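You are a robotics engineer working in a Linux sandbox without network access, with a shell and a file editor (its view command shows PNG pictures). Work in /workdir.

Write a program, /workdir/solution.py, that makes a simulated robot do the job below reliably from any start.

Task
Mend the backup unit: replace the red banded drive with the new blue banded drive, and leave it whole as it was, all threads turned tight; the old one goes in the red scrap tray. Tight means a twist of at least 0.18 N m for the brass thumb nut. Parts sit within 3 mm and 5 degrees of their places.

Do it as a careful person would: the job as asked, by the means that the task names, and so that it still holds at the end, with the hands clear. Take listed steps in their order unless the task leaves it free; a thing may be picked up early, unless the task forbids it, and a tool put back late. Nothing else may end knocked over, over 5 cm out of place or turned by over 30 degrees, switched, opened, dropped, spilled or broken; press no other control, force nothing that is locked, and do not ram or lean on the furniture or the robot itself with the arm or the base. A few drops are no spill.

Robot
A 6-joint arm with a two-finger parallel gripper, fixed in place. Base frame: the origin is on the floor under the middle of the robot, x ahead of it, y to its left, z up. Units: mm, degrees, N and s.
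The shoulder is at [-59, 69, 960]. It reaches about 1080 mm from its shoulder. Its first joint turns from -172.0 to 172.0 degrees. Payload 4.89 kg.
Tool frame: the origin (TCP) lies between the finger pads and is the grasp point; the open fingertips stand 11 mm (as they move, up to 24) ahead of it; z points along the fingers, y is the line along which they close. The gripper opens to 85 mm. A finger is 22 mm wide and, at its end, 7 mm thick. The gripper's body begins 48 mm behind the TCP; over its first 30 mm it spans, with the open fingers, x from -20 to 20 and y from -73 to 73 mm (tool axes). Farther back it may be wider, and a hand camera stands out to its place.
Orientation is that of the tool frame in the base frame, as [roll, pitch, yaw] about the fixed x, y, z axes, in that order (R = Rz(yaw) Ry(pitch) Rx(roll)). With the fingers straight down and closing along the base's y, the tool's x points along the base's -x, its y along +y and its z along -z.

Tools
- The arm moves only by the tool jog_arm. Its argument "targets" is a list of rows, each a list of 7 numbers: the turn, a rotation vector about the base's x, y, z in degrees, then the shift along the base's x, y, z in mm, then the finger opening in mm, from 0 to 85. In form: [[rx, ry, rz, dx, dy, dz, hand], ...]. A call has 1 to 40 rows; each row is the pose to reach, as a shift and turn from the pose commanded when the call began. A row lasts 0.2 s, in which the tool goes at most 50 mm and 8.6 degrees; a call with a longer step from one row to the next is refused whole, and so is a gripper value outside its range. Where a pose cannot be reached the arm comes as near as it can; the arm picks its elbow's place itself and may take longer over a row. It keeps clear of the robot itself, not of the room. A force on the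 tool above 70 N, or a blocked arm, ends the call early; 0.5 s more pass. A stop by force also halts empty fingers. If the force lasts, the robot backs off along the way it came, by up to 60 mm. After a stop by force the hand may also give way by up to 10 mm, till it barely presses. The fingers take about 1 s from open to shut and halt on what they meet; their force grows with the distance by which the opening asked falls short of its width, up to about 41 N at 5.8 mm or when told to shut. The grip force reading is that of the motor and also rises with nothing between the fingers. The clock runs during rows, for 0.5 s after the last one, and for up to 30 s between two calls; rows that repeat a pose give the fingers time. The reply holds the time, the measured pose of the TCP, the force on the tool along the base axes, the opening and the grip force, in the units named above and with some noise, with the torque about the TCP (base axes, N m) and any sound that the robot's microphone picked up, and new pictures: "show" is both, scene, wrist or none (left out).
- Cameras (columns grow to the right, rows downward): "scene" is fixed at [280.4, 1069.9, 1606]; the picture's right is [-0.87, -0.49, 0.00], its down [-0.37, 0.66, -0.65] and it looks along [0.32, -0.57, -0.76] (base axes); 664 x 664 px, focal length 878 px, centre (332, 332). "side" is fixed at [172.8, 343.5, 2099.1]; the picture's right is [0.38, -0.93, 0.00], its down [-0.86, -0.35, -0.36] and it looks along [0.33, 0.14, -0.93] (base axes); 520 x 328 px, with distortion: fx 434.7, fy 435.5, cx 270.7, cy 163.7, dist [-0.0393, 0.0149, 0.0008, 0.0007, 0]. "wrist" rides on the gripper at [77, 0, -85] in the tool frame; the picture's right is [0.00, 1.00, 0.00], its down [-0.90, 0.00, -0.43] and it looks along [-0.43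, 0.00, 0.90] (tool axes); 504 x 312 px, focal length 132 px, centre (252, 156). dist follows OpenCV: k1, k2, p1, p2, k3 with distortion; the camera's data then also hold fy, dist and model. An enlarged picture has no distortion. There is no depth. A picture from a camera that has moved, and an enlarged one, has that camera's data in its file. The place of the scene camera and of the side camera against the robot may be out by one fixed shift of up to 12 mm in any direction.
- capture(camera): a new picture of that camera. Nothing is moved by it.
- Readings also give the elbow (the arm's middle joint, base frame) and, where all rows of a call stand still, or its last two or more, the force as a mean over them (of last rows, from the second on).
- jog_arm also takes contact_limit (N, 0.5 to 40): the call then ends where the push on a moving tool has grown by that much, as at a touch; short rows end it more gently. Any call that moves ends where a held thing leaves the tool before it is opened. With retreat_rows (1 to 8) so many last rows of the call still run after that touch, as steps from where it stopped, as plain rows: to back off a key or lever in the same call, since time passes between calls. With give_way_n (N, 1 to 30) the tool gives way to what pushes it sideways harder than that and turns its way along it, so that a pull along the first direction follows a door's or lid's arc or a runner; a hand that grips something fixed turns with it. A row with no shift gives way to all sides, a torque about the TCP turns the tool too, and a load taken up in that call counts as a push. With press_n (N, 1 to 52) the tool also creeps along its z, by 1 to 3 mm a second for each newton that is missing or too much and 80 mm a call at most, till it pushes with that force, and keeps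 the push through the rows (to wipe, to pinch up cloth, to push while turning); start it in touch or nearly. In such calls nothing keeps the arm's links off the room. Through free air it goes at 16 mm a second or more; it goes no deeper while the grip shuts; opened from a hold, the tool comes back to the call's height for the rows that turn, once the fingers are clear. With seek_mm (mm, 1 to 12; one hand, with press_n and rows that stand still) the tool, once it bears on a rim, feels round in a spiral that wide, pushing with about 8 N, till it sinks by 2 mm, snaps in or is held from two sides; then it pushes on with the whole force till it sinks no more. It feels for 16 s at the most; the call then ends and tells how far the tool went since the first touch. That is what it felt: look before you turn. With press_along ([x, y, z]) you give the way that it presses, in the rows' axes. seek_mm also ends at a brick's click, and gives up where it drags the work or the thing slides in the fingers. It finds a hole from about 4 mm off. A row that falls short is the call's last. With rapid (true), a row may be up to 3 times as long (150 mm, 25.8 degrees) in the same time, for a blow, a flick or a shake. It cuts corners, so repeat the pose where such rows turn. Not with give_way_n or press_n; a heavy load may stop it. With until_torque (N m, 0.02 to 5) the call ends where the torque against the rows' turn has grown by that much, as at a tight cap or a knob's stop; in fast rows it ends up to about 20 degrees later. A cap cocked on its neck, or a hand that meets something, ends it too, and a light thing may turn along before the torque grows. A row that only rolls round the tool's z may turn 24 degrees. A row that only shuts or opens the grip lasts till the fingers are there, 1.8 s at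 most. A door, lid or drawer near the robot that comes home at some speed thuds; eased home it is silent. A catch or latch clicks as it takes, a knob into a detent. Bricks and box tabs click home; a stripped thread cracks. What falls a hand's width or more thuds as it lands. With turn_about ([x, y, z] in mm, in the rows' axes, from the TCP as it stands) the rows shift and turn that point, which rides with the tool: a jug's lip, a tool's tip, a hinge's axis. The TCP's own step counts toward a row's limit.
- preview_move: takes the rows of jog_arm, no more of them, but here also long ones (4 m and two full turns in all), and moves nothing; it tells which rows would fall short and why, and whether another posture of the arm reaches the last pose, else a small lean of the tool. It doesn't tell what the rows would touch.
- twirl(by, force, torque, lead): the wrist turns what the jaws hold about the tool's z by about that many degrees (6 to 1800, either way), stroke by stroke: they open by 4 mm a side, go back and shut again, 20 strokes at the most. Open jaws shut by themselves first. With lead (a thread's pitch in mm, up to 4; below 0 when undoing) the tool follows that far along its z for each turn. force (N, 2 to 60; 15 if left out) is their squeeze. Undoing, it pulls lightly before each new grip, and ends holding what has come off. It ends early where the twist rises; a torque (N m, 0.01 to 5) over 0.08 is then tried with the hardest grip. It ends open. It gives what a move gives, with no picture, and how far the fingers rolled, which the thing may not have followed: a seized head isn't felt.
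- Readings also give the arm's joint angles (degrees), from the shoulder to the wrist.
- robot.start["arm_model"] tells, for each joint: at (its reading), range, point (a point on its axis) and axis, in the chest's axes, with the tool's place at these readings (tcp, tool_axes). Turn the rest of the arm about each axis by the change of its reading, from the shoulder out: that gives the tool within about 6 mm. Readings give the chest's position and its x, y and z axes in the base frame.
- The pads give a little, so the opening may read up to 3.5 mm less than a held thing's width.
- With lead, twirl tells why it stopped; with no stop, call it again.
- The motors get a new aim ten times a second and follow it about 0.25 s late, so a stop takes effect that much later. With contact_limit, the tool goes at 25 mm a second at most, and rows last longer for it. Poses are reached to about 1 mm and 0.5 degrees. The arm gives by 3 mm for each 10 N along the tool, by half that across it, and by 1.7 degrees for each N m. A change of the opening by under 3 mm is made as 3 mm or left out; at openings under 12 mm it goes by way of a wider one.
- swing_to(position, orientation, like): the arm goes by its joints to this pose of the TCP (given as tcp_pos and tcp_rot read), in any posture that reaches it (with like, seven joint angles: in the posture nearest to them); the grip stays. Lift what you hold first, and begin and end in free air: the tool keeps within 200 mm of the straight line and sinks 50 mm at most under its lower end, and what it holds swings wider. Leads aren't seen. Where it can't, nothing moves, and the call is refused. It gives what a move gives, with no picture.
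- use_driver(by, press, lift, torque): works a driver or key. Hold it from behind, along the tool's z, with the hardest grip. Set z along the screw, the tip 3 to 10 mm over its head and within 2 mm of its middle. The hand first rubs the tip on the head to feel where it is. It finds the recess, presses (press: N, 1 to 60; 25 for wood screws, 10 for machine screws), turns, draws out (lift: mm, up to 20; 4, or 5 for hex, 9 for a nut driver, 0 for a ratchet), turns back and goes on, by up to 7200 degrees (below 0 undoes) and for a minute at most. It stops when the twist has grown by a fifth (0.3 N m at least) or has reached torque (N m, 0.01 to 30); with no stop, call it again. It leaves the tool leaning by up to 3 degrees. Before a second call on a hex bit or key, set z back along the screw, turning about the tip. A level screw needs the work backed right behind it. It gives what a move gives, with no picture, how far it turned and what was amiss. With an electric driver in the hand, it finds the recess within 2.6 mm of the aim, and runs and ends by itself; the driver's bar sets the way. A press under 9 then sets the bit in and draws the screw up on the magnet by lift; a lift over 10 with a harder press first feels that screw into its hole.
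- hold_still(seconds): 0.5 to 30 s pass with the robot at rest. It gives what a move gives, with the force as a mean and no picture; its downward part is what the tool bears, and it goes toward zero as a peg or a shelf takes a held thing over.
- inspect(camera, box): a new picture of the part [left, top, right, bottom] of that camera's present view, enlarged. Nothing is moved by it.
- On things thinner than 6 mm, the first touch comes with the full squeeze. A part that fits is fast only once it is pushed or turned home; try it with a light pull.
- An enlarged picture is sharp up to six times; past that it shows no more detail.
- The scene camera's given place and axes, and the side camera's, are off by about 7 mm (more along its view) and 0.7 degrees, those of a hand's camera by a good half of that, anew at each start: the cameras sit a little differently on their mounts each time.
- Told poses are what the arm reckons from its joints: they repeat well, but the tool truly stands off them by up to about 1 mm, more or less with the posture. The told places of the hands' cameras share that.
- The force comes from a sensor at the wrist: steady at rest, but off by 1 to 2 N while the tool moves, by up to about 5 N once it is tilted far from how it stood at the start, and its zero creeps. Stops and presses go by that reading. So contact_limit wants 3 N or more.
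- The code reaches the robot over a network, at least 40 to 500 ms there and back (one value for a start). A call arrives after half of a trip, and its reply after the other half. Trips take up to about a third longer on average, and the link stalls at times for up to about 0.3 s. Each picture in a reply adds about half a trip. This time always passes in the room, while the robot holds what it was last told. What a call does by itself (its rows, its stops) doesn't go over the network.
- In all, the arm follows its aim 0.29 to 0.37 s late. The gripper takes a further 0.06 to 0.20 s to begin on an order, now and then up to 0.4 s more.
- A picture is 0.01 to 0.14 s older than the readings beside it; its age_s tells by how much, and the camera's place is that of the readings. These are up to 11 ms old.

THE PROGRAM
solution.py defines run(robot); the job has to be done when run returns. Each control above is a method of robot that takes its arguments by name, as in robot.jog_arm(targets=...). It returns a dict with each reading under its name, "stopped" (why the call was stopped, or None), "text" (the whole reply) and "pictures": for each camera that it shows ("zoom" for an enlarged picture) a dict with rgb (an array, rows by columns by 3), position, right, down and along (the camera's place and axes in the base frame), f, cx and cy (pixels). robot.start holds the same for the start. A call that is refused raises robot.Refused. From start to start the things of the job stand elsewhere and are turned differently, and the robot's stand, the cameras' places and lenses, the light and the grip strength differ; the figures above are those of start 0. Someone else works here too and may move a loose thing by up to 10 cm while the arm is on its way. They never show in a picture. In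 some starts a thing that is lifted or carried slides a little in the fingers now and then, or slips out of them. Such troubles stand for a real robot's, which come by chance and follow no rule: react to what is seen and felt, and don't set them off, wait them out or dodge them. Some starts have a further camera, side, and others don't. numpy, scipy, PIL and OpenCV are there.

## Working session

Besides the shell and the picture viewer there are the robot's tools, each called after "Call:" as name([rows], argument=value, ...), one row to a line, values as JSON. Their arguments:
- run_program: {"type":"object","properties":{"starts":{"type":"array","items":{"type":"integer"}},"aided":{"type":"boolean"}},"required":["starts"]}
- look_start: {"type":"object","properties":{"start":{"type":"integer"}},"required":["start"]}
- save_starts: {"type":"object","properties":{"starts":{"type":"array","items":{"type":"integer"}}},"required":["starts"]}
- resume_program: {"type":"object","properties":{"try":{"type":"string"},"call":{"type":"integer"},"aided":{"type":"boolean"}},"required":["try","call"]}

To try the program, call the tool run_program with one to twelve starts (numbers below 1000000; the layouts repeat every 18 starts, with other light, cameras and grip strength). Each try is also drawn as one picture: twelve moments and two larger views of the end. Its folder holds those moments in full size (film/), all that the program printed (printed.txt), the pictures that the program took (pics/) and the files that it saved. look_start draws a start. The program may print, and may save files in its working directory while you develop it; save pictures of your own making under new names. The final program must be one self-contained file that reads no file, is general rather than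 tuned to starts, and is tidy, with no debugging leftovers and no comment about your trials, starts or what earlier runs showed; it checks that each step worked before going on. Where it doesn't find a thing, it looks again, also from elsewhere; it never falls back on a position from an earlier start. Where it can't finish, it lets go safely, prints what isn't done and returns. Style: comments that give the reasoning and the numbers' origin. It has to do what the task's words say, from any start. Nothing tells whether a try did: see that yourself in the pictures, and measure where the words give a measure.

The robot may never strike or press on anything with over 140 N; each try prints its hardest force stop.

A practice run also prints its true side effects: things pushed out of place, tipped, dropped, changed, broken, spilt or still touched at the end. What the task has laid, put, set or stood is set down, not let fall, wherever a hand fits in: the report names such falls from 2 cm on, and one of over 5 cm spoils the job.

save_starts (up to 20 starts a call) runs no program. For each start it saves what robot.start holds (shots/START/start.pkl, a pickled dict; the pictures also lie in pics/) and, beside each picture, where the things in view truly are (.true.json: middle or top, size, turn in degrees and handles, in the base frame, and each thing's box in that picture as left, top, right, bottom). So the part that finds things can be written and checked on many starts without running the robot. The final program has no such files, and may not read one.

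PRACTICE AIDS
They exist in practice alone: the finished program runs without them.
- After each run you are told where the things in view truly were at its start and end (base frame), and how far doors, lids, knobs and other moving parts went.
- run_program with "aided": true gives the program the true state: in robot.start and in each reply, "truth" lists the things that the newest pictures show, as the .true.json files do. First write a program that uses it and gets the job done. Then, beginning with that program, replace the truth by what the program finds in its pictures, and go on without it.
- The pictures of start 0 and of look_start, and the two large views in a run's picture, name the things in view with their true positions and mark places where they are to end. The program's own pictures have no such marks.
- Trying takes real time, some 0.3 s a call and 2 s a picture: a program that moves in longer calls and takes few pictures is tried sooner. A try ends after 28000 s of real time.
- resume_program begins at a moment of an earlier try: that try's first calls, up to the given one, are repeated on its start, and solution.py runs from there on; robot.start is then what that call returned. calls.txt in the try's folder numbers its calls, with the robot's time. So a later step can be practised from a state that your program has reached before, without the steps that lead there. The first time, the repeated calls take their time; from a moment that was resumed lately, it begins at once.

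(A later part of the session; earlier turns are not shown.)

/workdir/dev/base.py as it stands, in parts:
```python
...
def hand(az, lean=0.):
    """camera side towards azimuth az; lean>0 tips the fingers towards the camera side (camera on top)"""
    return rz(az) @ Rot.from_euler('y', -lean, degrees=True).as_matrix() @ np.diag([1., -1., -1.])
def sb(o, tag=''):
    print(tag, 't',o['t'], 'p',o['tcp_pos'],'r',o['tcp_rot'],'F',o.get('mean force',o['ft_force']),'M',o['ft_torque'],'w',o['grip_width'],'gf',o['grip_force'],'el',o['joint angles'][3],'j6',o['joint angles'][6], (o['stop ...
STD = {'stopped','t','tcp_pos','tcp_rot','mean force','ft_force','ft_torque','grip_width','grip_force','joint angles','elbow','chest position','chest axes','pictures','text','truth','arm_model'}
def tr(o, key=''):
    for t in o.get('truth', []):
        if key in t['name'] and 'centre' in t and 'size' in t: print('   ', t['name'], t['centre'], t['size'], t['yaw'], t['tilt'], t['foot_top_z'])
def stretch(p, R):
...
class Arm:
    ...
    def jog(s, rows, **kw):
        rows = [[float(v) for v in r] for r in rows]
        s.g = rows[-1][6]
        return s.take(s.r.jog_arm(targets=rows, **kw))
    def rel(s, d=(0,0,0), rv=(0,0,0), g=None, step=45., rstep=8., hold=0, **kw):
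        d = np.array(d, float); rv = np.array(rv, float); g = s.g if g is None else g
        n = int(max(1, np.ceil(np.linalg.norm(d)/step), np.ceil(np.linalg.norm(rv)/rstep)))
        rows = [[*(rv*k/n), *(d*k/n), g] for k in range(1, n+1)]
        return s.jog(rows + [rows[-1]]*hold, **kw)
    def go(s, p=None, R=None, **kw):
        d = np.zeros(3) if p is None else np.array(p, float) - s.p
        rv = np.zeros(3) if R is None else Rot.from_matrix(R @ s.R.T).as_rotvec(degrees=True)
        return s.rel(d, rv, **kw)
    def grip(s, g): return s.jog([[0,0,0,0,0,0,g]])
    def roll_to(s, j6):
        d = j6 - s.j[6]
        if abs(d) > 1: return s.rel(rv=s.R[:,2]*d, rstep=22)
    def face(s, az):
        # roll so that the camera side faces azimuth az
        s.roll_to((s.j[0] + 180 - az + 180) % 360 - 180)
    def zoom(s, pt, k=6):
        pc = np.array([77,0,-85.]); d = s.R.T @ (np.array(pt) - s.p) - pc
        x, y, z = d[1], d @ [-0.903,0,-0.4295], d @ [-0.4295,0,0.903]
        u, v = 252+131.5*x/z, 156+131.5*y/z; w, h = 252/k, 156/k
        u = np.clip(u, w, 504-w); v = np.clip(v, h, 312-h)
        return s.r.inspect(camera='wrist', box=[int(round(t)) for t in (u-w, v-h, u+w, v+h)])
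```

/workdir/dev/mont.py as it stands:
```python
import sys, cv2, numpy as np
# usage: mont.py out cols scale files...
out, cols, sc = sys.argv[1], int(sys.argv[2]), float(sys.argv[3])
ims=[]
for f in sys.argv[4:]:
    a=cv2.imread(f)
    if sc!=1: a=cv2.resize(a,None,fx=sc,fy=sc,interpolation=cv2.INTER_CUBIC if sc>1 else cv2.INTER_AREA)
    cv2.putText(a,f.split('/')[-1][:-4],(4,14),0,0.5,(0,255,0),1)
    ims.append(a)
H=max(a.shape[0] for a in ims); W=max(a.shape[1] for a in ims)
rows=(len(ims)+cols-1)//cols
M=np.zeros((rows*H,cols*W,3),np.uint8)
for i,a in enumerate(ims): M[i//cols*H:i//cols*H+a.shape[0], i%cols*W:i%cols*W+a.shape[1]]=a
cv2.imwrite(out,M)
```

View /workdir/dev/b.png

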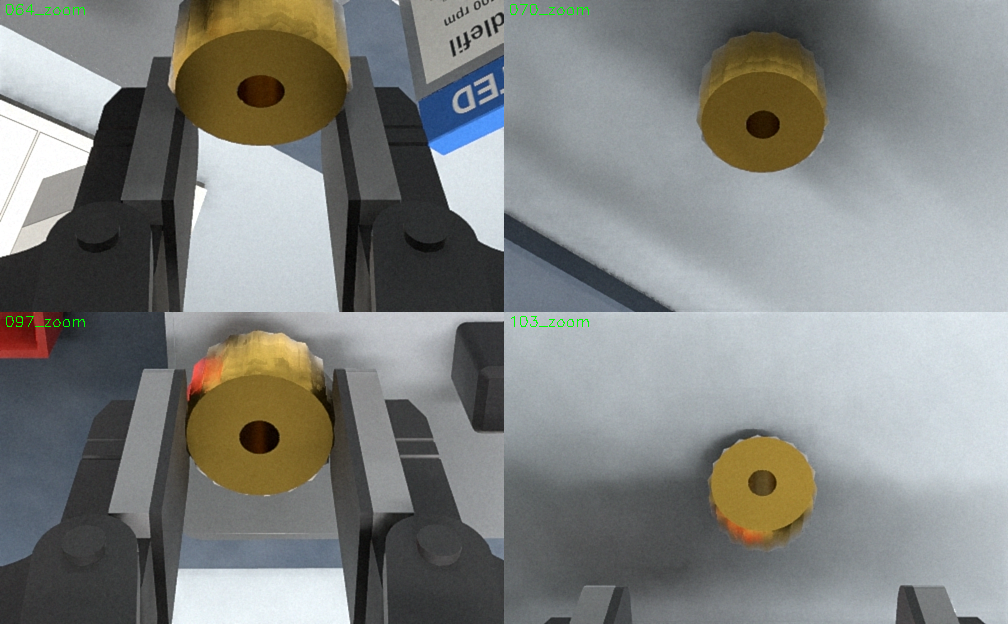

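```bash
cd /workdir; python3 - <<'EOF'
s=open('dev/base.py').read()
s=s.replace("def sb(o, tag=''):\n    print(","LOG=open('log.txt','w')\ndef log(*a): print(*a,file=LOG,flush=True)\ndef sb(o, tag=''):\n    log(").replace("print('   ', t['name']","log('   ', t['name']")
open('dev/base.py','w').write(s)
EOF
cat > dev/ex2.py <<'EOF'
def fine(a,p,R):
    for i in range(3):
        a.go(p,R,step=10)
        if np.linalg.norm(a.p-p)<0.3: break
    sb(a.o,'fine %d'%i)
def run(robot):
    a = Arm(robot); c=np.array([565,554,0.]); a.g=40
    a.go(c+[0,0,940]); a.face(90); R=hand(90); a.go(c+[0,0,920],R); sb(a.o)
    for d in (0.3,0.3,0.3,-0.3,-0.3,-0.3):
        a.rel([d,0,0]); sb(a.o,'small %.1f'%d)
    a.rel(hold=3); sb(a.o,'still')
    fine(a,c+[0,0,885],R); a.zoom(c+[0,0,870],2); a.grip(0); sb(a.o,'bar')
    a.rel([0,0,40],step=8,hold=2); sb(a.o,'bar up'); tr(a.zoom(c+[0,0,910],2),'bar'); a.zoom(c+[0,62,910])
    a.rel([-265,0,0],step=30); a.go(c+[-265,0,775]); a.rel([0,0,-20],step=2,contact_limit=4); sb(a.o,'bar down')
    a.grip(40); a.rel([0,0,60]); tr(a.zoom(c+[-265,0,750],2.5),'bar')
    a.go(c+[-265,0,920]); a.go(c+[0,0,920],R,g=85); a.zoom(c+[0,0,860],3)
    fine(a,c+[0,0,848],R); a.zoom(c+[0,0,860],2.5); a.grip(0); sb(a.o,'red')
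    for k in range(6):
        a.rel([0,0,2],hold=2); sb(a.o,'pull')
    a.rel([0,0,100],step=10,hold=2); sb(a.o,'out'); tr(a.zoom(c+[0,0,900],2.5),'red b')
    a.rel([0,0,30]); a.go(c+[0,-205,960]); R45=hand(90,45); a.go(c+[0,-215,900],R45); sb(a.o,'over tray'); tr(robot.capture(camera='scene'),'red b')
    # far bottom edge of the drive 88 ahead of the TCP
    a.go(c+[0,-205+50-62,754+66+8],R45); a.rel([0,0,-15],step=2,contact_limit=3); sb(a.o,'touch')
    a.grip(64); sb(a.o,'ease')
    p0=a.p.copy(); e=p0+88*R45[:,2]
    for ang in (55,65,72,78):
        q=e+88*np.array([0,-np.sin(np.radians(ang)),np.cos(np.radians(ang))])
        a.rel(q-p0,step=3,hold=2); p0=q; sb(a.o,'pivot %d'%ang); tr(robot.capture(camera='wrist'),'red')
    robot.capture(camera='scene')
    a.grip(80); a.rel([0,-30,80]); tr(robot.capture(camera='wrist'),'red')
    a.go(c+[0,-205,960],hand(90,30)); R=hand(90,30); a.go(c+[0,0,960],R,g=85); a.zoom(c+[0,0,825],4); a.go(c+[0,150,930],R); a.go(c+[0,165,880],R); a.zoom(c+[0,170,850],4)
    fine(a,c+[0,168,843],R); a.zoom(c+[0,170,840],3); a.grip(0); sb(a.o,'blue')
    a.rel([0,0,40],step=8,hold=2); sb(a.o,'blue up'); a.go(c+[0,130,995],R); a.go(c+[0,-2,995],R); a.go(c+[0,-2,935],R); tr(a.zoom(c+[0,0,880],3),'blue')
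    fine(a,c+[0,-2,925],R); a.zoom(c+[0,0,825],6)
    a.rel([0,0,-80],step=4,contact_limit=5); sb(a.o,'in')
    for k in range(7):
        a.rel([0,0,-1.5],hold=2); sb(a.o,'push')
    tr(robot.capture(camera='wrist'),'blue')
EOF
cat dev/base.py dev/ex2.py > solution.py
```

```text
(no output)
```

Call:
resume_program(try="006_start11", call=77, aided=true)

```text
start 11: the program ran to its end; ended at 289 s after 86 calls; force stops 0; side effects: backup drive2 is still touched; picture: runs/007_start11/film.png
truly, at the start (base frame, mm): silver unit lid middle [565.0, 554.0, 859.0], turned -90.0 degrees; blue banded drive middle [565.0, 724.0, 800.0], turned -90.0 degrees; brass thumb nut middle [565.0, 616.0, 883.0], turned -90.0 degrees; brass thumb nut middle [565.0, 492.0, 883.0], turned -90.0 degrees; red scrap tray top [565.0, 349.0, 754.0], turned 90.0 degrees; teal staff t-shirt middle [761.0, 116.0, 796.0], its own corners (two of the hem, then the upper outer ends) [[672.0, 142.0, 746.0], [721.0, 124.0, 745.0], [664.0, 57.0, 759.0], [693.0, 67.0, 745.0]], the middle of its top edge [799.0, 119.0, 840.0], 10% lying open; red scrap tray middle [565.0, 349.0, 763.0], turned -90.0 degrees; white washing tub middle [762.0, 117.0, 780.0], turned -90.0 degrees; white plug middle [452.0, -4.0, 744.0], turned 0.0 degrees; mini computer middle [595.0, -89.0, 770.0], turned -90.0 degrees
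truly, at the end (base frame, mm): yellow clamp bar middle [300.0, 554.0, 745.0], turned -90.0 degrees; silver unit lid middle [396.0, 554.0, 774.0], turned -90.0 degrees; blue banded drive middle [565.0, 586.0, 810.0], turned -90.0 degrees; blue banded drive middle [565.0, 554.0, 810.0], turned -89.0 degrees; blue banded drive middle [565.0, 522.0, 810.0], turned -90.0 degrees; brass thumb nut middle [434.0, 685.0, 750.0], turned -147.0 degrees; brass thumb nut middle [435.0, 424.0, 750.0], turned -137.0 degrees; red banded drive middle [565.0, 346.0, 759.0], turned -55.0 degrees; red scrap tray top [565.0, 349.0, 754.0], turned 90.0 degrees; backup unit middle [565.0, 554.0, 817.0], turned -90.0 degrees; repair parts board middle [620.0, 554.0, 760.0], turned -90.0 degrees; red scrap tray middle [565.0, 349.0, 763.0], turned -90.0 degrees; backup unit leaflet middle [890.0, 587.0, 873.0], turned -85.0 degrees
```

```bash
cd /workdir; cut -c1-210 runs/007_start11/log.txt | sed 's/ el [0-9.]* j6 [-0-9.]*//; s/, /,/g'
```

```text
 t 188.4 p [564.6,554.4,920.1] r [179.8,-0.1,90.1] F [-0.7,0.4,0.1] M [-0.07,-0.11,0.01] w 40.5 gf 0.0  
small 0.3 t 189.4 p [564.6,554.3,920.2] r [179.8,-0.1,90.1] F [-0.8,0.4,0.1] M [-0.08,-0.11,0.01] w 40.5 gf 0.0  
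small 0.3 t 190.3 p [565.9,553.9,919.9] r [179.8,-0.1,90.1] F [-0.1,-0.1,0.5] M [-0.02,-0.02,0.01] w 40.5 gf 0.0  
small 0.3 t 191.3 p [565.8,554.0,920.1] r [179.8,-0.1,90.1] F [0.2,-0.1,0.8] M [-0.02,0.01,0.01] w 40.5 gf 0.1  
small -0.3 t 192.2 p [565.8,554.0,920.1] r [179.8,-0.1,90.1] F [-0.2,-0.1,0.8] M [-0.01,-0.03,0.0] w 40.5 gf 0.1  
small -0.3 t 193.2 p [565.8,554.0,920.0] r [179.8,-0.1,90.1] F [-0.1,-0.2,0.8] M [0.01,-0.02,0.0] w 40.5 gf 0.1  
small -0.3 t 194.2 p [565.1,553.5,920.1] r [179.8,-0.1,90.1] F [0.3,-0.3,0.9] M [0.02,0.02,-0.02] w 40.5 gf 0.0  
still t 195.7 p [565.1,553.5,920.1] r [179.8,-0.1,90.1] F [0.08,-0.31,0.59] M [0.02,-0.01,-0.01] w 40.5 gf 0.0  
fine 2 t 199.2 p [564.7,554.0,885.1] r [179.8,-0.1,90.1] F [-0.8,-0.2,0.3] M [0.04,-0.12,-0.01] w 40.5 gf 0.1  
bar t 200.9 p [564.5,554.3,885.2] r [179.8,-0.1,89.6] F [-0.62,-0.21,0.54] M [0.03,-0.13,0.01] w 18.0 gf 41.8  
bar up t 203.1 p [564.3,554.4,924.7] r [179.8,-0.1,89.6] F [0.0,-0.2,-0.45] M [-0.01,-0.02,-0.01] w 18.0 gf 42.2  
    yellow clamp bar [564.0,554.0,905.0] [144.0,18.0,10.0] -90.0 0 [900.0,910.0]
bar down t 209.6 p [299.9,554.3,764.4] r [179.8,-0.1,89.6] F [-0.5,-0.4,1.6] M [0.05,-0.09,0.0] w 18.0 gf 42.3 stopped in row 7: the force on the tool changed by as much as was aske 
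    yellow clamp bar [300.0,554.0,745.0] [144.0,18.0,10.0] -90.0 0 [740.0,750.0]
fine 0 t 218.3 p [565.0,554.2,848.2] r [179.9,-0.1,90.0] F [-0.4,-0.6,1.1] M [0.07,-0.07,0.0] w 84.7 gf 0.1  
red t 220.4 p [565.1,554.1,848.6] r [179.8,-0.1,90.0] F [1.31,0.82,1.7] M [0.02,0.0,0.0] w 70.0 gf 41.0  
pull t 221.8 p [565.1,554.2,848.6] r [179.8,-0.1,90.0] F [0.36,0.04,-1.24] M [0.04,-0.05,0.01] w 70.0 gf 41.0  
pull t 223.2 p [565.1,554.2,848.6] r [179.9,-0.1,90.0] F [0.05,-0.25,-7.03] M [0.06,-0.07,0.01] w 70.0 gf 41.0  
pull t 224.5 p [564.6,553.8,853.4] r [179.8,-0.1,90.0] F [0.05,-0.07,-0.98] M [-0.01,0.04,-0.02] w 70.0 gf 41.4  {'heard': 'pop'}
pull t 225.9 p [564.9,553.7,855.8] r [179.8,-0.1,90.0] F [-0.4,-0.44,-0.83] M [0.01,-0.1,-0.02] w 70.0 gf 40.7  
pull t 227.2 p [564.8,553.6,857.9] r [179.8,-0.1,90.0] F [-0.22,-0.4,-1.04] M [0.05,-0.02,-0.01] w 70.0 gf 41.0  
pull t 228.6 p [564.7,554.0,859.5] r [179.8,-0.1,90.0] F [0.37,-0.11,-0.75] M [0.01,0.05,0.0] w 70.0 gf 40.9  
out t 231.8 p [564.4,553.6,960.2] r [179.8,-0.1,90.0] F [0.03,-0.62,-0.48] M [0.07,-0.04,-0.01] w 70.0 gf 40.7  
    red banded drive [564.0,554.0,922.0] [10.0,70.0,100.0] -90.0 0 [871.0,972.0]
over tray t 236.6 p [564.8,339.5,899.7] r [179.5,-45.0,90.3] F [-0.2,-2.4,0.2] M [0.08,-0.02,0.03] w 70.0 gf 41.3  
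    red banded drive [565.0,367.0,872.0] [10.0,70.0,100.0] -90.0 45 [833.0,911.0]
touch t 240.0 p [565.1,337.2,819.3] r [179.8,-45.3,90.2] F [-0.1,-0.8,1.1] M [0.05,-0.06,0.04] w 70.0 gf 41.2 stopped in row 7: the force on the tool changed by as much as was aske 
ease t 241.0 p [565.1,337.1,819.3] r [179.8,-45.3,90.2] F [-0.01,-0.75,1.51] M [0.01,-0.06,0.02] w 70.0 gf 41.4  
pivot 55 t 243.3 p [565.2,326.6,809.0] r [-180.0,-45.9,90.1] F [0.07,-2.12,6.06] M [0.36,0.02,0.03] w 70.0 gf 41.6  
    red banded drive [565.0,357.0,786.0] [10.0,70.0,100.0] -90.0 55 [753.0,818.0]
    red scrap tray [565.0,349.0,763.0] [144.0,116.0,26.0] -90.0 0 [750.0,776.0]
pivot 65 t 245.8 p [565.0,318.7,795.6] r [-180.0,-45.9,90.0] F [0.64,-1.09,5.33] M [0.45,0.08,0.11] w 70.0 gf 41.0  
    red banded drive [565.0,352.0,777.0] [10.0,70.0,100.0] -90.0 67 [753.0,801.0]
    red scrap tray [565.0,349.0,763.0] [144.0,116.0,26.0] -90.0 0 [750.0,776.0]
pivot 72 t 248.0 p [565.1,314.6,786.0] r [179.9,-45.9,90.1] F [-0.55,-1.14,5.55] M [0.4,0.01,0.05] w 70.0 gf 41.1  
    red banded drive [565.0,349.0,771.0] [10.0,70.0,100.0] -90.0 75 [753.0,789.0]
    red scrap tray [565.0,349.0,763.0] [144.0,116.0,26.0] -90.0 0 [750.0,776.0]
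pivot 78 t 250.1 p [565.1,312.6,776.7] r [-180.0,-45.9,90.1] F [0.07,-2.22,6.22] M [0.35,-0.01,0.02] w 70.0 gf 40.8  
    red banded drive [565.0,347.0,766.0] [10.0,70.0,100.0] -90.0 82 [754.0,778.0]
    red scrap tray [565.0,349.0,763.0] [144.0,116.0,26.0] -90.0 0 [750.0,776.0]
    red banded drive [565.0,346.0,759.0] [10.0,70.0,100.0] -61.0 90 [754.0,763.0]
    red scrap tray [565.0,349.0,763.0] [144.0,116.0,26.0] -90.0 0 [750.0,776.0]
fine 2 t 263.3 p [565.2,721.4,842.9] r [-179.7,-29.9,89.4] F [-0.4,-1.4,1.5] M [0.05,-0.04,-0.01] w 85.1 gf 0.0  
blue t 265.5 p [565.3,721.3,843.3] r [-179.7,-29.9,89.5] F [-0.38,-1.48,1.2] M [0.13,-0.09,-0.04] w 70.0 gf 40.9  
blue up t 267.6 p [565.1,721.8,883.2] r [-179.7,-29.9,89.5] F [0.29,-0.86,-0.58] M [0.08,0.01,0.02] w 70.0 gf 41.0  
    blue banded drive [565.0,586.0,810.0] [10.0,70.0,100.0] -90.0 0 [760.0,860.0]
    blue banded drive [565.0,555.0,891.0] [10.0,70.0,100.0] -90.0 1 [841.0,942.0]
    blue banded drive [565.0,522.0,810.0] [10.0,70.0,100.0] -90.0 0 [760.0,860.0]
fine 2 t 275.0 p [564.8,552.0,924.3] r [179.9,-30.4,90.2] F [0.2,-1.2,-0.4] M [0.08,0.03,0.04] w 70.0 gf 40.6  
in t 279.7 p [565.1,551.5,854.5] r [179.9,-30.5,90.2] F [-0.5,0.2,2.1] M [-0.04,-0.1,-0.03] w 70.0 gf 41.8 stopped in row 20: the force on the tool changed by as much as was ask 
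push t 281.1 p [565.1,551.5,854.5] r [179.9,-30.5,90.2] F [-0.7,-0.31,3.84] M [0.0,-0.08,-0.02] w 70.0 gf 40.9  
push t 282.4 p [564.9,551.7,854.4] r [179.8,-30.4,90.2] F [-0.35,-2.03,7.67] M [-0.07,-0.05,-0.04] w 70.0 gf 41.6  
push t 283.8 p [565.0,551.4,854.3] r [179.9,-30.6,90.2] F [-1.31,-0.99,9.84] M [-0.06,0.0,-0.02] w 70.0 gf 40.7  
push t 285.1 p [564.9,551.6,854.3] r [179.8,-30.5,90.2] F [-1.28,-2.17,13.59] M [-0.11,0.02,-0.05] w 70.0 gf 41.1  
push t 286.5 p [565.1,551.3,854.2] r [179.9,-30.7,90.2] F [-2.34,-1.48,15.73] M [-0.07,0.11,-0.02] w 70.0 gf 41.0  
push t 287.8 p [565.2,551.3,853.3] r [-179.8,-30.6,90.0] F [-2.46,-0.49,17.53] M [-0.22,0.19,-0.09] w 70.0 gf 40.9  {'heard': 'snap'}
push t 289.2 p [565.2,551.3,853.3] r [-179.8,-30.6,90.0] F [-3.25,-0.21,20.0] M [-0.19,0.24,-0.1] w 70.0 gf 42.0  
    blue banded drive [565.0,586.0,810.0] [10.0,70.0,100.0] -90.0 0 [760.0,860.0]
    blue banded drive [565.0,554.0,810.0] [10.0,70.0,100.0] -89.0 0 [760.0,860.0]
    blue banded drive [565.0,522.0,810.0] [10.0,70.0,100.0] -90.0 0 [760.0,860.0]
```

```bash
cd /workdir; python3 dev/mont.py dev/b.png 3 1 $(ls runs/007_start11/pics/*_zoom.png | tail -12)
cat > dev/ex3.py <<'EOF'
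def fine(a,p,R):
    for i in range(3):
        a.go(p,R,step=10)
        if np.linalg.norm(a.p-p)<0.5: break
    sb(a.o,'fine %d'%i)
def run(robot):
    a = Arm(robot); c=np.array([565,554,0.]); a.g=0
    a.rel([0,0,6]); a.grip(85); a.rel([0,-10,80]); R=hand(90); a.go(c+[0,0,930],R); a.zoom(c+[0,0,860],3)
    a.go(c+[-265,0,930],g=36); a.go(c+[-265,0,790]); a.zoom(c+[-265,0,750],2.5); fine(a,c+[-265,0,765],R); a.grip(0); sb(a.o,'bar')
    a.rel([0,0,150],step=15); a.go(c+[0,0,915],R,step=30); fine(a,c+[0,0,912],R); tr(a.zoom(c+[0,62,890]),'bar'); a.zoom(c+[0,-62,890])
    a.rel([0,0,-32],step=2,contact_limit=4); sb(a.o,'bar on'); a.grip(40); a.rel([0,0,40]); tr(a.zoom(c+[0,0,870],2.5),'bar')
    a.go(c+[-169,0,930]); a.go(c+[-169,0,850]); a.zoom(c+[-169,0,790],2.5); fine(a,c+[-169,0,813],R); a.grip(0); sb(a.o,'lid')
    a.rel([0,0,155],step=15); a.go(c+[0,0,968],R,step=30); tr(a.zoom(c+[0,62,940]),'lid'); a.zoom(c+[0,-62,940])
    a.rel([0,0,-45],step=5,contact_limit=5); sb(a.o); fine(a,c+[0,0,918],R);  tr(a.zoom(c+[0,62,890]),'lid')
    a.rel([0,0,-25],step=2,contact_limit=5); sb(a.o,'lid on'); a.grip(40); a.rel([0,0,40]); tr(a.zoom(c+[0,0,870],2.5),'lid')
    for n,s,off in (([434,685,0],62,0.),([435,424,0],-62,1.2)):
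        n=np.array(n,float); R=hand(180)
        a.go(n+[0,0,930]); a.face(180); a.go(n+[0,0,800],R); fine(a,n+[0,0,766],R); a.grip(0); sb(a.o,'nut')
        a.rel([0,0,155],step=15); a.go(c+[0,s,920],R,step=30); a.roll_to(-165); R=hand(a.j[0]+180-a.j[6]); fine(a,c+[off,s,915],R); tr(a.zoom(c+[0,s,900]),'nut')
        a.rel([0,0,-15],step=1.5,contact_limit=3); sb(a.o,'on stud')
        a.rel([0,0,-1.5],hold=2); sb(a.o,'press'); tr(robot.capture(camera='wrist'),'nut')
        for i in range(10):
            rows=[[0,0,-330*k/15,0,0,-330/360*k/15,20 if i else 0] for k in range(1,16)]
            if i: rows=[[0,0,0,0,0,0,20]]+rows
            a.jog(rows,until_torque=0.12); sb(a.o,'run down'); 
            if i<2: tr(robot.capture(camera='wrist'),'nut')
            if a.o['stopped']: break
            a.jog([[0,0,0,0,0,0,36]]+[[0,0,330*k/15,0,0,0,36] for k in range(1,16)])
        a.grip(36); a.roll_to(0); a.grip(0); sb(a.o,'regrip')
        for k in range(8):
            a.rel(rv=[0,0,-3],hold=2); sb(a.o,'tighten')
            if abs(a.M[2])>0.45: break
        a.grip(40); a.rel([0,0,40]); tr(robot.capture(camera='wrist'),'nut')
EOF
cat dev/base.py dev/ex3.py > solution.py; tail -1 runs/007_start11/calls.txt
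```

```text
163 289.3 s capture
```

View /workdir/dev/b.png

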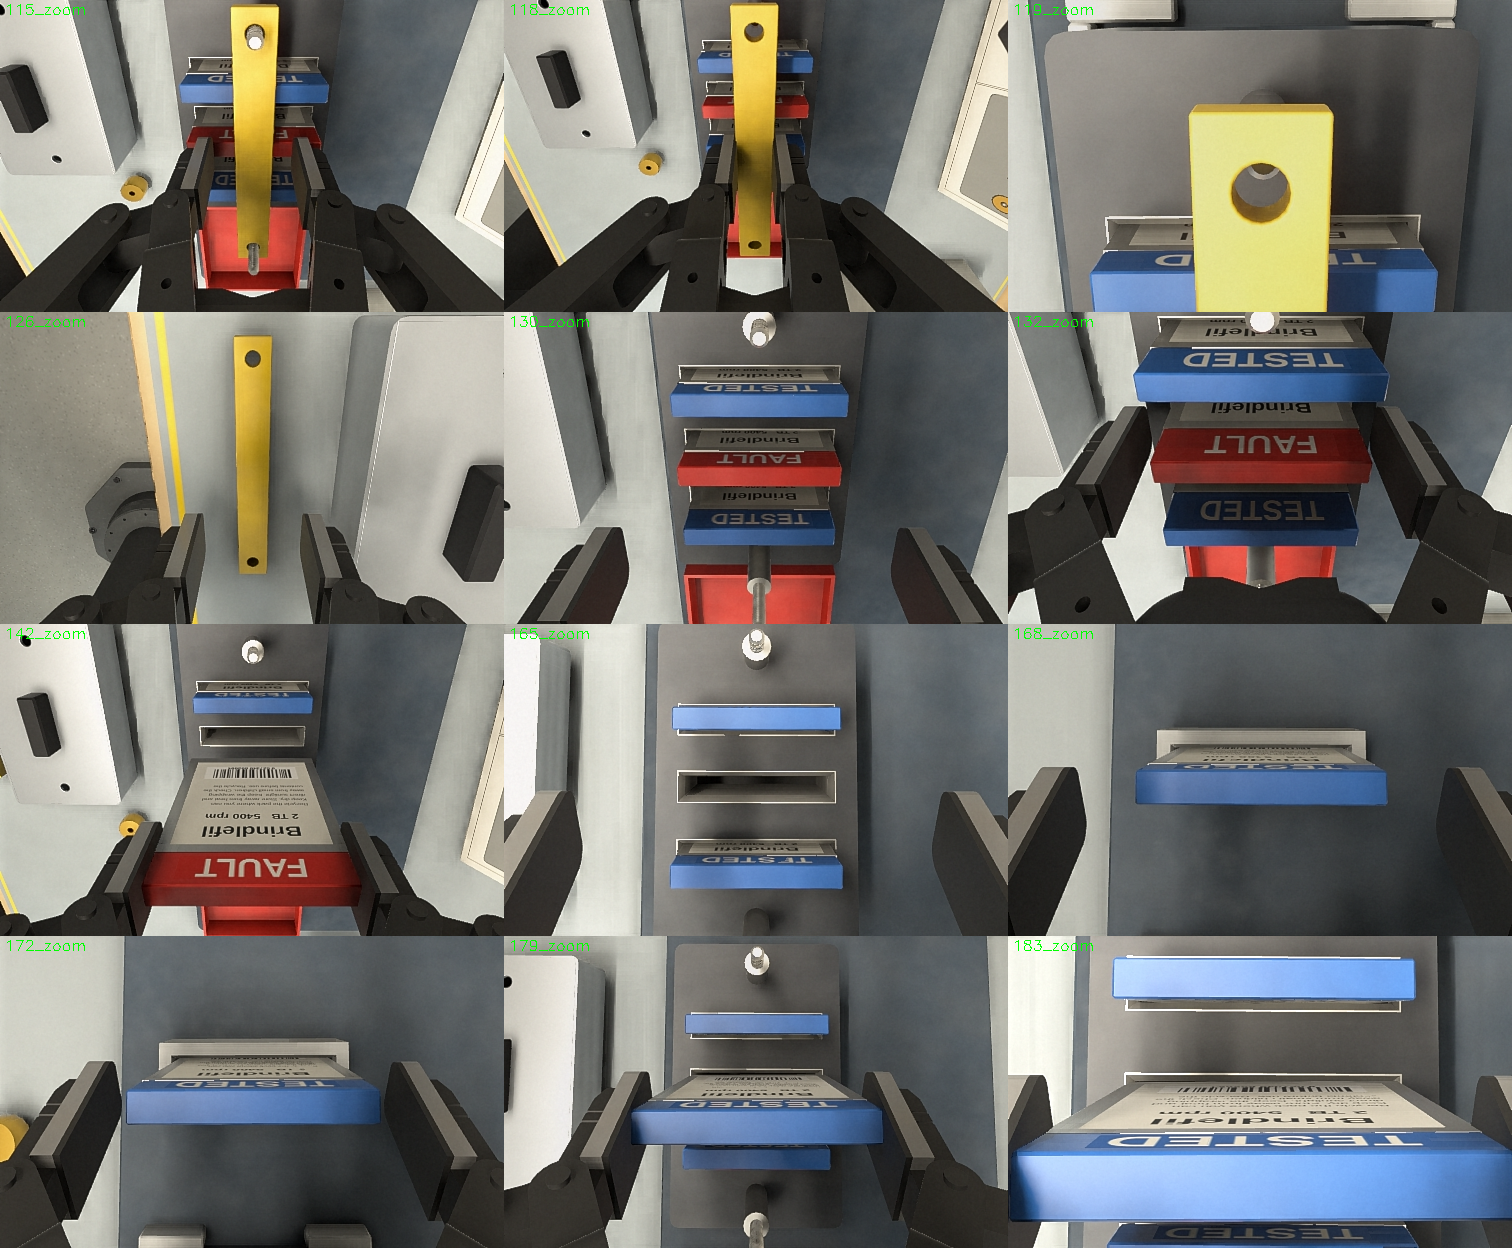

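Call:
resume_program(try="007_start11", call=163, aided=true)

```text
start 11: the program ran to its end; ended at 573 s after 137 calls; force stops 0; side effects: none; picture: runs/008_start11/film.png
truly, at the start (base frame, mm): silver unit lid middle [565.0, 554.0, 859.0], turned -90.0 degrees; blue banded drive middle [565.0, 724.0, 800.0], turned -90.0 degrees; brass thumb nut middle [565.0, 616.0, 883.0], turned -90.0 degrees; brass thumb nut middle [565.0, 492.0, 883.0], turned -90.0 degrees; red scrap tray top [565.0, 349.0, 754.0], turned 90.0 degrees; teal staff t-shirt middle [761.0, 116.0, 796.0], its own corners (two of the hem, then the upper outer ends) [[672.0, 142.0, 746.0], [721.0, 124.0, 745.0], [664.0, 57.0, 759.0], [693.0, 67.0, 745.0]], the middle of its top edge [799.0, 119.0, 840.0], 10% lying open; red scrap tray middle [565.0, 349.0, 763.0], turned -90.0 degrees; white washing tub middle [762.0, 117.0, 780.0], turned -90.0 degrees; white plug middle [452.0, -4.0, 744.0], turned 0.0 degrees; mini computer middle [595.0, -89.0, 770.0], turned -90.0 degrees
truly, at the end (base frame, mm): yellow clamp bar middle [565.0, 555.0, 865.0], turned -90.0 degrees; silver unit lid middle [565.0, 554.0, 859.0], turned -90.0 degrees; blue banded drive middle [565.0, 554.0, 810.0], turned -89.0 degrees; blue banded drive middle [565.0, 522.0, 810.0], turned -90.0 degrees; brass thumb nut middle [463.0, 745.0, 750.0], turned -146.0 degrees; brass thumb nut middle [565.0, 492.0, 883.0], turned 57.0 degrees; red banded drive middle [565.0, 346.0, 759.0], turned -67.0 degrees; red scrap tray top [565.0, 349.0, 754.0], turned 90.0 degrees; backup unit middle [565.0, 554.0, 817.0], turned -90.0 degrees; repair parts board middle [620.0, 554.0,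 760.0], turned -90.0 degrees; red scrap tray middle [565.0, 349.0, 763.0], turned -90.0 degrees; backup unit leaflet middle [890.0, 587.0, 873.0], turned -85.0 degrees; teal staff t-shirt middle [761.0, 116.0, 796.0], its own corners (two of the hem, then the upper outer ends) [[672.0, 142.0, 746.0], [721.0, 124.0, 745.0], [664.0, 57.0, 759.0], [693.0, 67.0, 745.0]], the middle of its top edge [799.0, 119.0, 840.0], 10% lying open
```

```bash
cd /workdir; cut -c1-190 runs/008_start11/log.txt | sed 's/ el [0-9.]* / /; s/, /,/g; s/\.0\b//g; s/\[26,26,20\]//'
```

```text
fine 1 t 301.6 p [299.9,553.9,765.2] r [179.8,-0.1,90] F [-0.3,0,0.9] M [-0.02,-0.05,0] w 36.3 gf 0.1 j6 143.8  
bar t 303.1 p [300.1,553.7,764.4] r [-179.8,0.2,90] F [-0.27,-0.16,1.41] M [0.05,-0.04,-0.01] w 18 gf 42 j6 143.8  
fine 2 t 311.3 p [565.2,553.8,912] r [-180,0,90] F [-0.4,-0.6,0.7] M [0.06,-0.07,-0.01] w 18 gf 41.9 j6 127.3  
    yellow clamp bar [565,554,892] [144,18,10] -90 0 [887,898]
bar on t 315.6 p [565.1,554.6,884.7] r [180,0.2,90] F [-0.2,-0.4,0.5] M [0.07,-0.04,0] w 18 gf 41.9 j6 127.5 stopped in row 16: the force on the tool changed by as mu
    yellow clamp bar [565,554,865] [144,18,10] -90 0 [860,870]
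fine 0 t 322.5 p [396.1,553.9,812.7] r [179.7,0.1,89.9] F [-0.2,-0.4,0.1] M [0.02,-0.03,-0.01] w 39.6 gf 0.1 j6 137  
lid t 324.3 p [395.9,554,813.4] r [179.7,0,90] F [-0.25,-0.36,2.38] M [0.24,0.07,0.07] w 14.1 gf 42.2 j6 137  
    silver unit lid [565,554,928] [160,96,68] -90 1 [894,963]
 t 332.1 p [565.4,554.2,922.8] r [-179.7,0,90] F [0.2,-0.4,-0.6] M [0.03,0.02,0] w 14.1 gf 41.7 j6 127.3  
fine 2 t 335 p [564.6,553.9,918.8] r [180,-0.2,89.9] F [-0.4,-0.5,-1.6] M [0.05,-0.06,0] w 14.1 gf 42 j6 127.4  
    silver unit lid [564,554,879] [160,96,68] -90 0 [845,914]
lid on t 338.5 p [564.8,553.8,898] r [-180,0,89.9] F [0,0,0.7] M [-0.09,-0.02,0] w 14.1 gf 41.8 j6 127.5 stopped in row 13: the force on the tool changed by as mu
    silver unit lid [565,554,859] [160,96,68] -90 0 [825,893]
fine 2 t 349.3 p [433.7,684.9,766.5] r [-179.9,0.6,179.9] F [0,0,0.8] M [-0.01,0.01,0] w 40.5 gf 0 j6 51.7  
nut t 350.9 p [433.8,684.9,766.5] r [-179.8,0.6,179.9] F [0.2,-0.14,0.85] M [-0.03,0.04,0] w 0 gf 31.3 j6 51.7  
fine 0 t 359.3 p [564.8,615.9,915.4] r [-179.8,0,25.7] F [0.2,0.1,1.7] M [-0.03,0.02,0] w 0 gf 31.1 j6 -164.8  
    brass thumb nut [463,745,750]  -146 0 [740,760]
    brass thumb nut [435,424,750]  -137 0 [740,760]
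on stud t 361.5 p [565.1,616.2,908.9] r [-179.8,0,25.7] F [-0.2,-0.7,1.1] M [0.1,-0.06,0] w 0 gf 31.5 j6 -164.8 stopped in row 7: the force on the tool changed by as mu
press t 362.8 p [565.1,616.2,908.9] r [-179.8,0,25.7] F [-0.74,-0.84,4.49] M [0.01,-0.04,0] w 0 gf 32.4 j6 -164.8  
    brass thumb nut [463,745,750]  -146 0 [740,760]
    brass thumb nut [435,424,750]  -137 0 [740,760]
run down t 366.8 p [565.6,615.8,908.9] r [-179.8,-0.5,55.5] F [2.2,1.8,8.3] M [0.07,0,0] w 0 gf 31.5 j6 165.3  
    brass thumb nut [463,745,750]  -146 0 [740,760]
    brass thumb nut [435,424,750]  -137 0 [740,760]
run down t 376.8 p [564.8,615.7,905.7] r [-179.7,0,55.7] F [0.1,-0.5,0.4] M [0.05,0.02,0] w 20 gf 0.1 j6 165.1  
    brass thumb nut [463,745,750]  -146 0 [740,760]
    brass thumb nut [435,424,750]  -137 0 [740,760]
run down t 385.3 p [564.9,615.8,905.2] r [-179.7,-0.2,55.7] F [0.3,-0.8,0.2] M [0.1,0.03,0] w 20 gf 0.1 j6 165.1  
run down t 394.1 p [564.8,615.7,903.6] r [-179.7,-0.2,55.6] F [0,-0.1,0.9] M [-0.01,0,0] w 20 gf 0.1 j6 165.3  
run down t 402.6 p [564.9,615.6,903.6] r [-179.9,-0.3,55.6] F [0,-1.4,2] M [0.16,0.01,0] w 20 gf 0 j6 165.3  
run down t 411.1 p [564.8,615.5,901.9] r [-179.6,-0.2,55.7] F [0.4,-1.1,0.5] M [0.14,0.04,0] w 20 gf 0.1 j6 165.1  
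run down t 419.8 p [565,615.5,901.5] r [-179.7,0,55.7] F [0.4,-0.5,0] M [0.04,0.06,0] w 20 gf 0.1 j6 165.2  
run down t 428.7 p [565.3,615.8,900.2] r [-179.8,-0.3,55.5] F [-0.2,-1.2,0.9] M [0.13,-0.02,0] w 20 gf 0.1 j6 165.3  
run down t 437.3 p [565,615.5,899.5] r [-179.7,-0.2,55.6] F [-0.2,-0.6,0.3] M [0.05,-0.03,-0.01] w 20 gf 0 j6 165.3  
run down t 445.9 p [565.2,615.8,898.6] r [-179.7,0,55.6] F [0.1,-0.6,1.8] M [0.05,0.02,-0.01] w 20 gf 0 j6 165.3  
regrip t 455.3 p [565.1,615.9,898.3] r [-179.6,-0.2,-138.7] F [0.25,-0.54,0.62] M [0.13,0.14,-0.02] w 5.5 gf 40.3 j6 -0.3  
tighten t 456.7 p [565.1,615.9,898.3] r [-179.7,-0.3,-141.5] F [-0.1,-0.94,1.03] M [0.11,-0.01,0.09] w 5.5 gf 41.1 j6 2.6  
tighten t 458 p [565.1,615.9,898.3] r [-179.8,-0.3,-144.7] F [0.29,-1.04,0.31] M [0.12,0.1,0.08] w 5.5 gf 41.1 j6 5.7  
tighten t 459.4 p [565.1,615.8,898.3] r [-179.9,-0.3,-147.6] F [0.63,-1.03,0.57] M [0.18,0.11,0.08] w 5.5 gf 40.5 j6 8.6  
tighten t 460.7 p [565.1,615.8,898.3] r [-179.9,-0.3,-150.7] F [0.14,-0.58,0.37] M [0.07,0.04,0.06] w 5.5 gf 40.5 j6 11.7  
tighten t 462.1 p [565.1,615.8,898.3] r [-179.9,-0.3,-153.5] F [0.62,-0.99,0.53] M [0.17,0.09,0.02] w 5.5 gf 40.6 j6 14.4  
tighten t 463.4 p [565.1,615.8,898.3] r [-179.9,-0.3,-156.6] F [0.11,-0.99,0.51] M [0.14,0.08,0.04] w 5.5 gf 41.1 j6 17.5  
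tighten t 464.8 p [565.1,615.9,898.3] r [180,-0.3,-159.7] F [-0.15,-1.2,1.58] M [0.14,-0.04,0.01] w 5.5 gf 40.7 j6 20.6  
tighten t 466.1 p [565.1,615.9,898.3] r [180,-0.4,-162.8] F [0.15,-1.17,0.27] M [0.15,0.04,0.03] w 5.3 gf 40.8 j6 23.7  
    brass thumb nut [463,745,750]  -146 0 [740,760]
    brass thumb nut [435,424,750]  -137 0 [740,760]
fine 2 t 476.6 p [435.1,424.2,765.7] r [-179.9,0.1,-179.9] F [0.6,-1.3,1.3] M [0.18,0.09,0] w 40 gf 0 j6 34.8  
nut t 478.2 p [435.1,424.2,765.8] r [-179.9,0.1,-179.9] F [0.34,-1.38,1.36] M [0.13,0.03,0] w 25.3 gf 41.7 j6 34.8  
fine 0 t 486.6 p [566.6,491.9,915] r [179.8,-0.1,18.1] F [-0.2,-0.8,0.6] M [0.09,-0.03,0] w 25.3 gf 41.3 j6 -164.8  
    brass thumb nut [463,745,750]  -146 0 [740,760]
    brass thumb nut [567,492,899]  62 0 [889,909]
on stud t 488.4 p [566.7,491.9,910.9] r [179.8,-0.1,18.1] F [0.8,-0.3,1.6] M [0.03,0.11,0] w 25.3 gf 41.8 j6 -164.8 stopped in row 5: the force on the tool changed by as mu
press t 489.8 p [566.7,491.9,910.9] r [179.8,-0.1,18.1] F [0.31,-0.49,3.66] M [0.03,0.05,0] w 25.3 gf 41.7 j6 -164.8  
    brass thumb nut [463,745,750]  -146 0 [740,760]
    brass thumb nut [567,492,895]  62 0 [885,905]
run down t 493.8 p [565.8,491.9,908.3] r [180,-0.1,48.6] F [0.9,-1.1,0] M [0.13,0.13,0.02] w 25.3 gf 41.5 j6 164.6  
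    brass thumb nut [463,745,750]  -146 0 [740,760]
    brass thumb nut [566,492,892]  92 0 [882,902]
run down t 503.1 p [565.6,492.3,907.1] r [-179.9,-0.3,48.4] F [-1.5,1.5,1.1] M [0.06,-0.02,0.04] w 25.3 gf 24.6 j6 164.8  
    brass thumb nut [463,745,750]  -146 0 [740,760]
    brass thumb nut [565,492,888]  122 0 [878,898]
run down t 512.1 p [565.8,492.3,906.2] r [-179.9,-0.2,48.2] F [-0.7,1.5,0.7] M [0.1,0.09,0.02] w 25.3 gf 24.7 j6 165  
run down t 520.8 p [566,492.6,905.5] r [-179.9,-0.3,48.3] F [-1.4,0.5,1.3] M [0.26,-0.02,0.03] w 25.3 gf 25.1 j6 164.9  
run down t 529.6 p [566.1,492.8,904.3] r [-180,-0.3,48.4] F [-1,1.2,1] M [0.15,0.03,0.01] w 25.3 gf 25.2 j6 164.9  
run down t 538.5 p [566.1,492.4,903.5] r [-179.9,-0.3,48.2] F [-0.7,1.1,0.3] M [0.1,0.04,0.03] w 25.3 gf 24.5 j6 165  
run down t 547.4 p [566.3,492.5,903.5] r [-179.9,-0.2,48.1] F [-0.7,1.7,3.3] M [0.04,0.06,0.01] w 25.3 gf 24.5 j6 165.1  
run down t 555.1 p [566.2,491.6,902.6] r [179.8,-0.2,178.2] F [3.5,-0.9,0.8] M [0.16,-0.01,-0.15] w 25.3 gf 25.6 j6 34.9 stopped in row 12: the torque grew by the amount aske
regrip t 559.2 p [565.2,491.6,902.6] r [179.9,-0.2,-146.7] F [1,-2.12,0.73] M [0.05,0.04,-0.01] w 25.5 gf 41.4 j6 -0.1  
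tighten t 560.5 p [565.2,491.7,902.6] r [179.9,-0.2,-149.6] F [0.68,-0.63,0.09] M [0.02,-0.01,0.11] w 25.3 gf 41.7 j6 2.8  
tighten t 561.9 p [565.2,491.7,902.6] r [179.9,-0.2,-152.5] F [0.11,-1.31,0.15] M [0.08,-0.08,0.15] w 25.3 gf 42.1 j6 5.7  
tighten t 563.2 p [565.2,491.8,902.6] r [179.9,-0.2,-155.5] F [0.2,-1.15,0.92] M [0.3,0.08,0.14] w 25.3 gf 42 j6 8.7  
tighten t 564.6 p [565.2,491.8,902.6] r [179.9,-0.2,-158.5] F [0.23,-0.44,0.92] M [0.21,0.1,0.18] w 25.3 gf 41.8 j6 11.8  
tighten t 565.9 p [565.2,491.8,902.6] r [179.9,-0.2,-161.3] F [0.36,-0.56,1.12] M [-0.14,0.04,0.26] w 25.3 gf 41.6 j6 14.5  
tighten t 567.3 p [565.2,491.8,902.5] r [179.9,-0.2,-164.3] F [0.67,-0.78,0.89] M [0.01,0.18,0.3] w 25.3 gf 42.3 j6 17.5  
tighten t 568.6 p [565.1,491.8,902.5] r [180,-0.2,-167.4] F [0.52,-0.76,1.13] M [0.09,0.13,0.29] w 25.3 gf 42 j6 20.7  
tighten t 570 p [565.1,491.9,902.5] r [180,-0.2,-170.1] F [-0.17,-1,1.38] M [0.07,-0.08,0.39] w 25.3 gf 42.1 j6 23.4  
    brass thumb nut [463,745,750]  -146 0 [740,760]
    brass thumb nut [565,492,883]  57 0 [873,893]
```

```bash
cd /workdir; cat > dev/ex4.py <<'EOF'
def run(robot):
    a = Arm(robot); D=[]
    T = {t['name']:t for t in robot.start['truth']}
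    c = np.array(T['silver unit lid']['centre']); c[2]=0
    def keep(tag,o):
        D.append((tag,list(o['pictures'].values())[0],a.p.copy(),a.R.copy()))
    a.go(c+[-60,-40,1060], hand(180))
    keep('wide',robot.capture(camera='wrist')); keep('z2',a.zoom(c+[0,0,850],2))
    for az,lean in ((180,0),(90,0),(90,30),(180,-20),(270,-20),(270,0),(0,0)):
        if lean==0 or az!=90: a.go(R=hand(a.j[0]+180-a.j[6])); a.face(az)
        a.go(c+[0,0,945],hand(az,lean)); sb(a.o)
        for s in (-1,1): keep('nut %d %d %d'%(az,lean,s),a.zoom(c+[0,62*s,890]))
        if lean==0 and az in (90,180): keep('lid %d'%az,a.zoom(c+[0,0,880],2.5))
    a.face(90); a.go(c+[0,150,900],hand(90,35)); keep('blue',a.zoom(c+[0,170,830],4))
    a.go(c+[0,100,960],hand(90,35)); a.go(c+[0,-240,930],hand(90)); keep('tray',a.zoom(c+[0,-205,760],3))
    a.go(c+[-170,-200,1000]); a.face(180); keep('mat',robot.capture(camera='wrist')); keep('mat2',a.zoom(c+[-170,-150,740],2))
    pickle.dump((c,D),open('cal.pkl','wb'))
EOF
cat dev/base.py dev/ex4.py > solution.py
```

```text
(no output)
```

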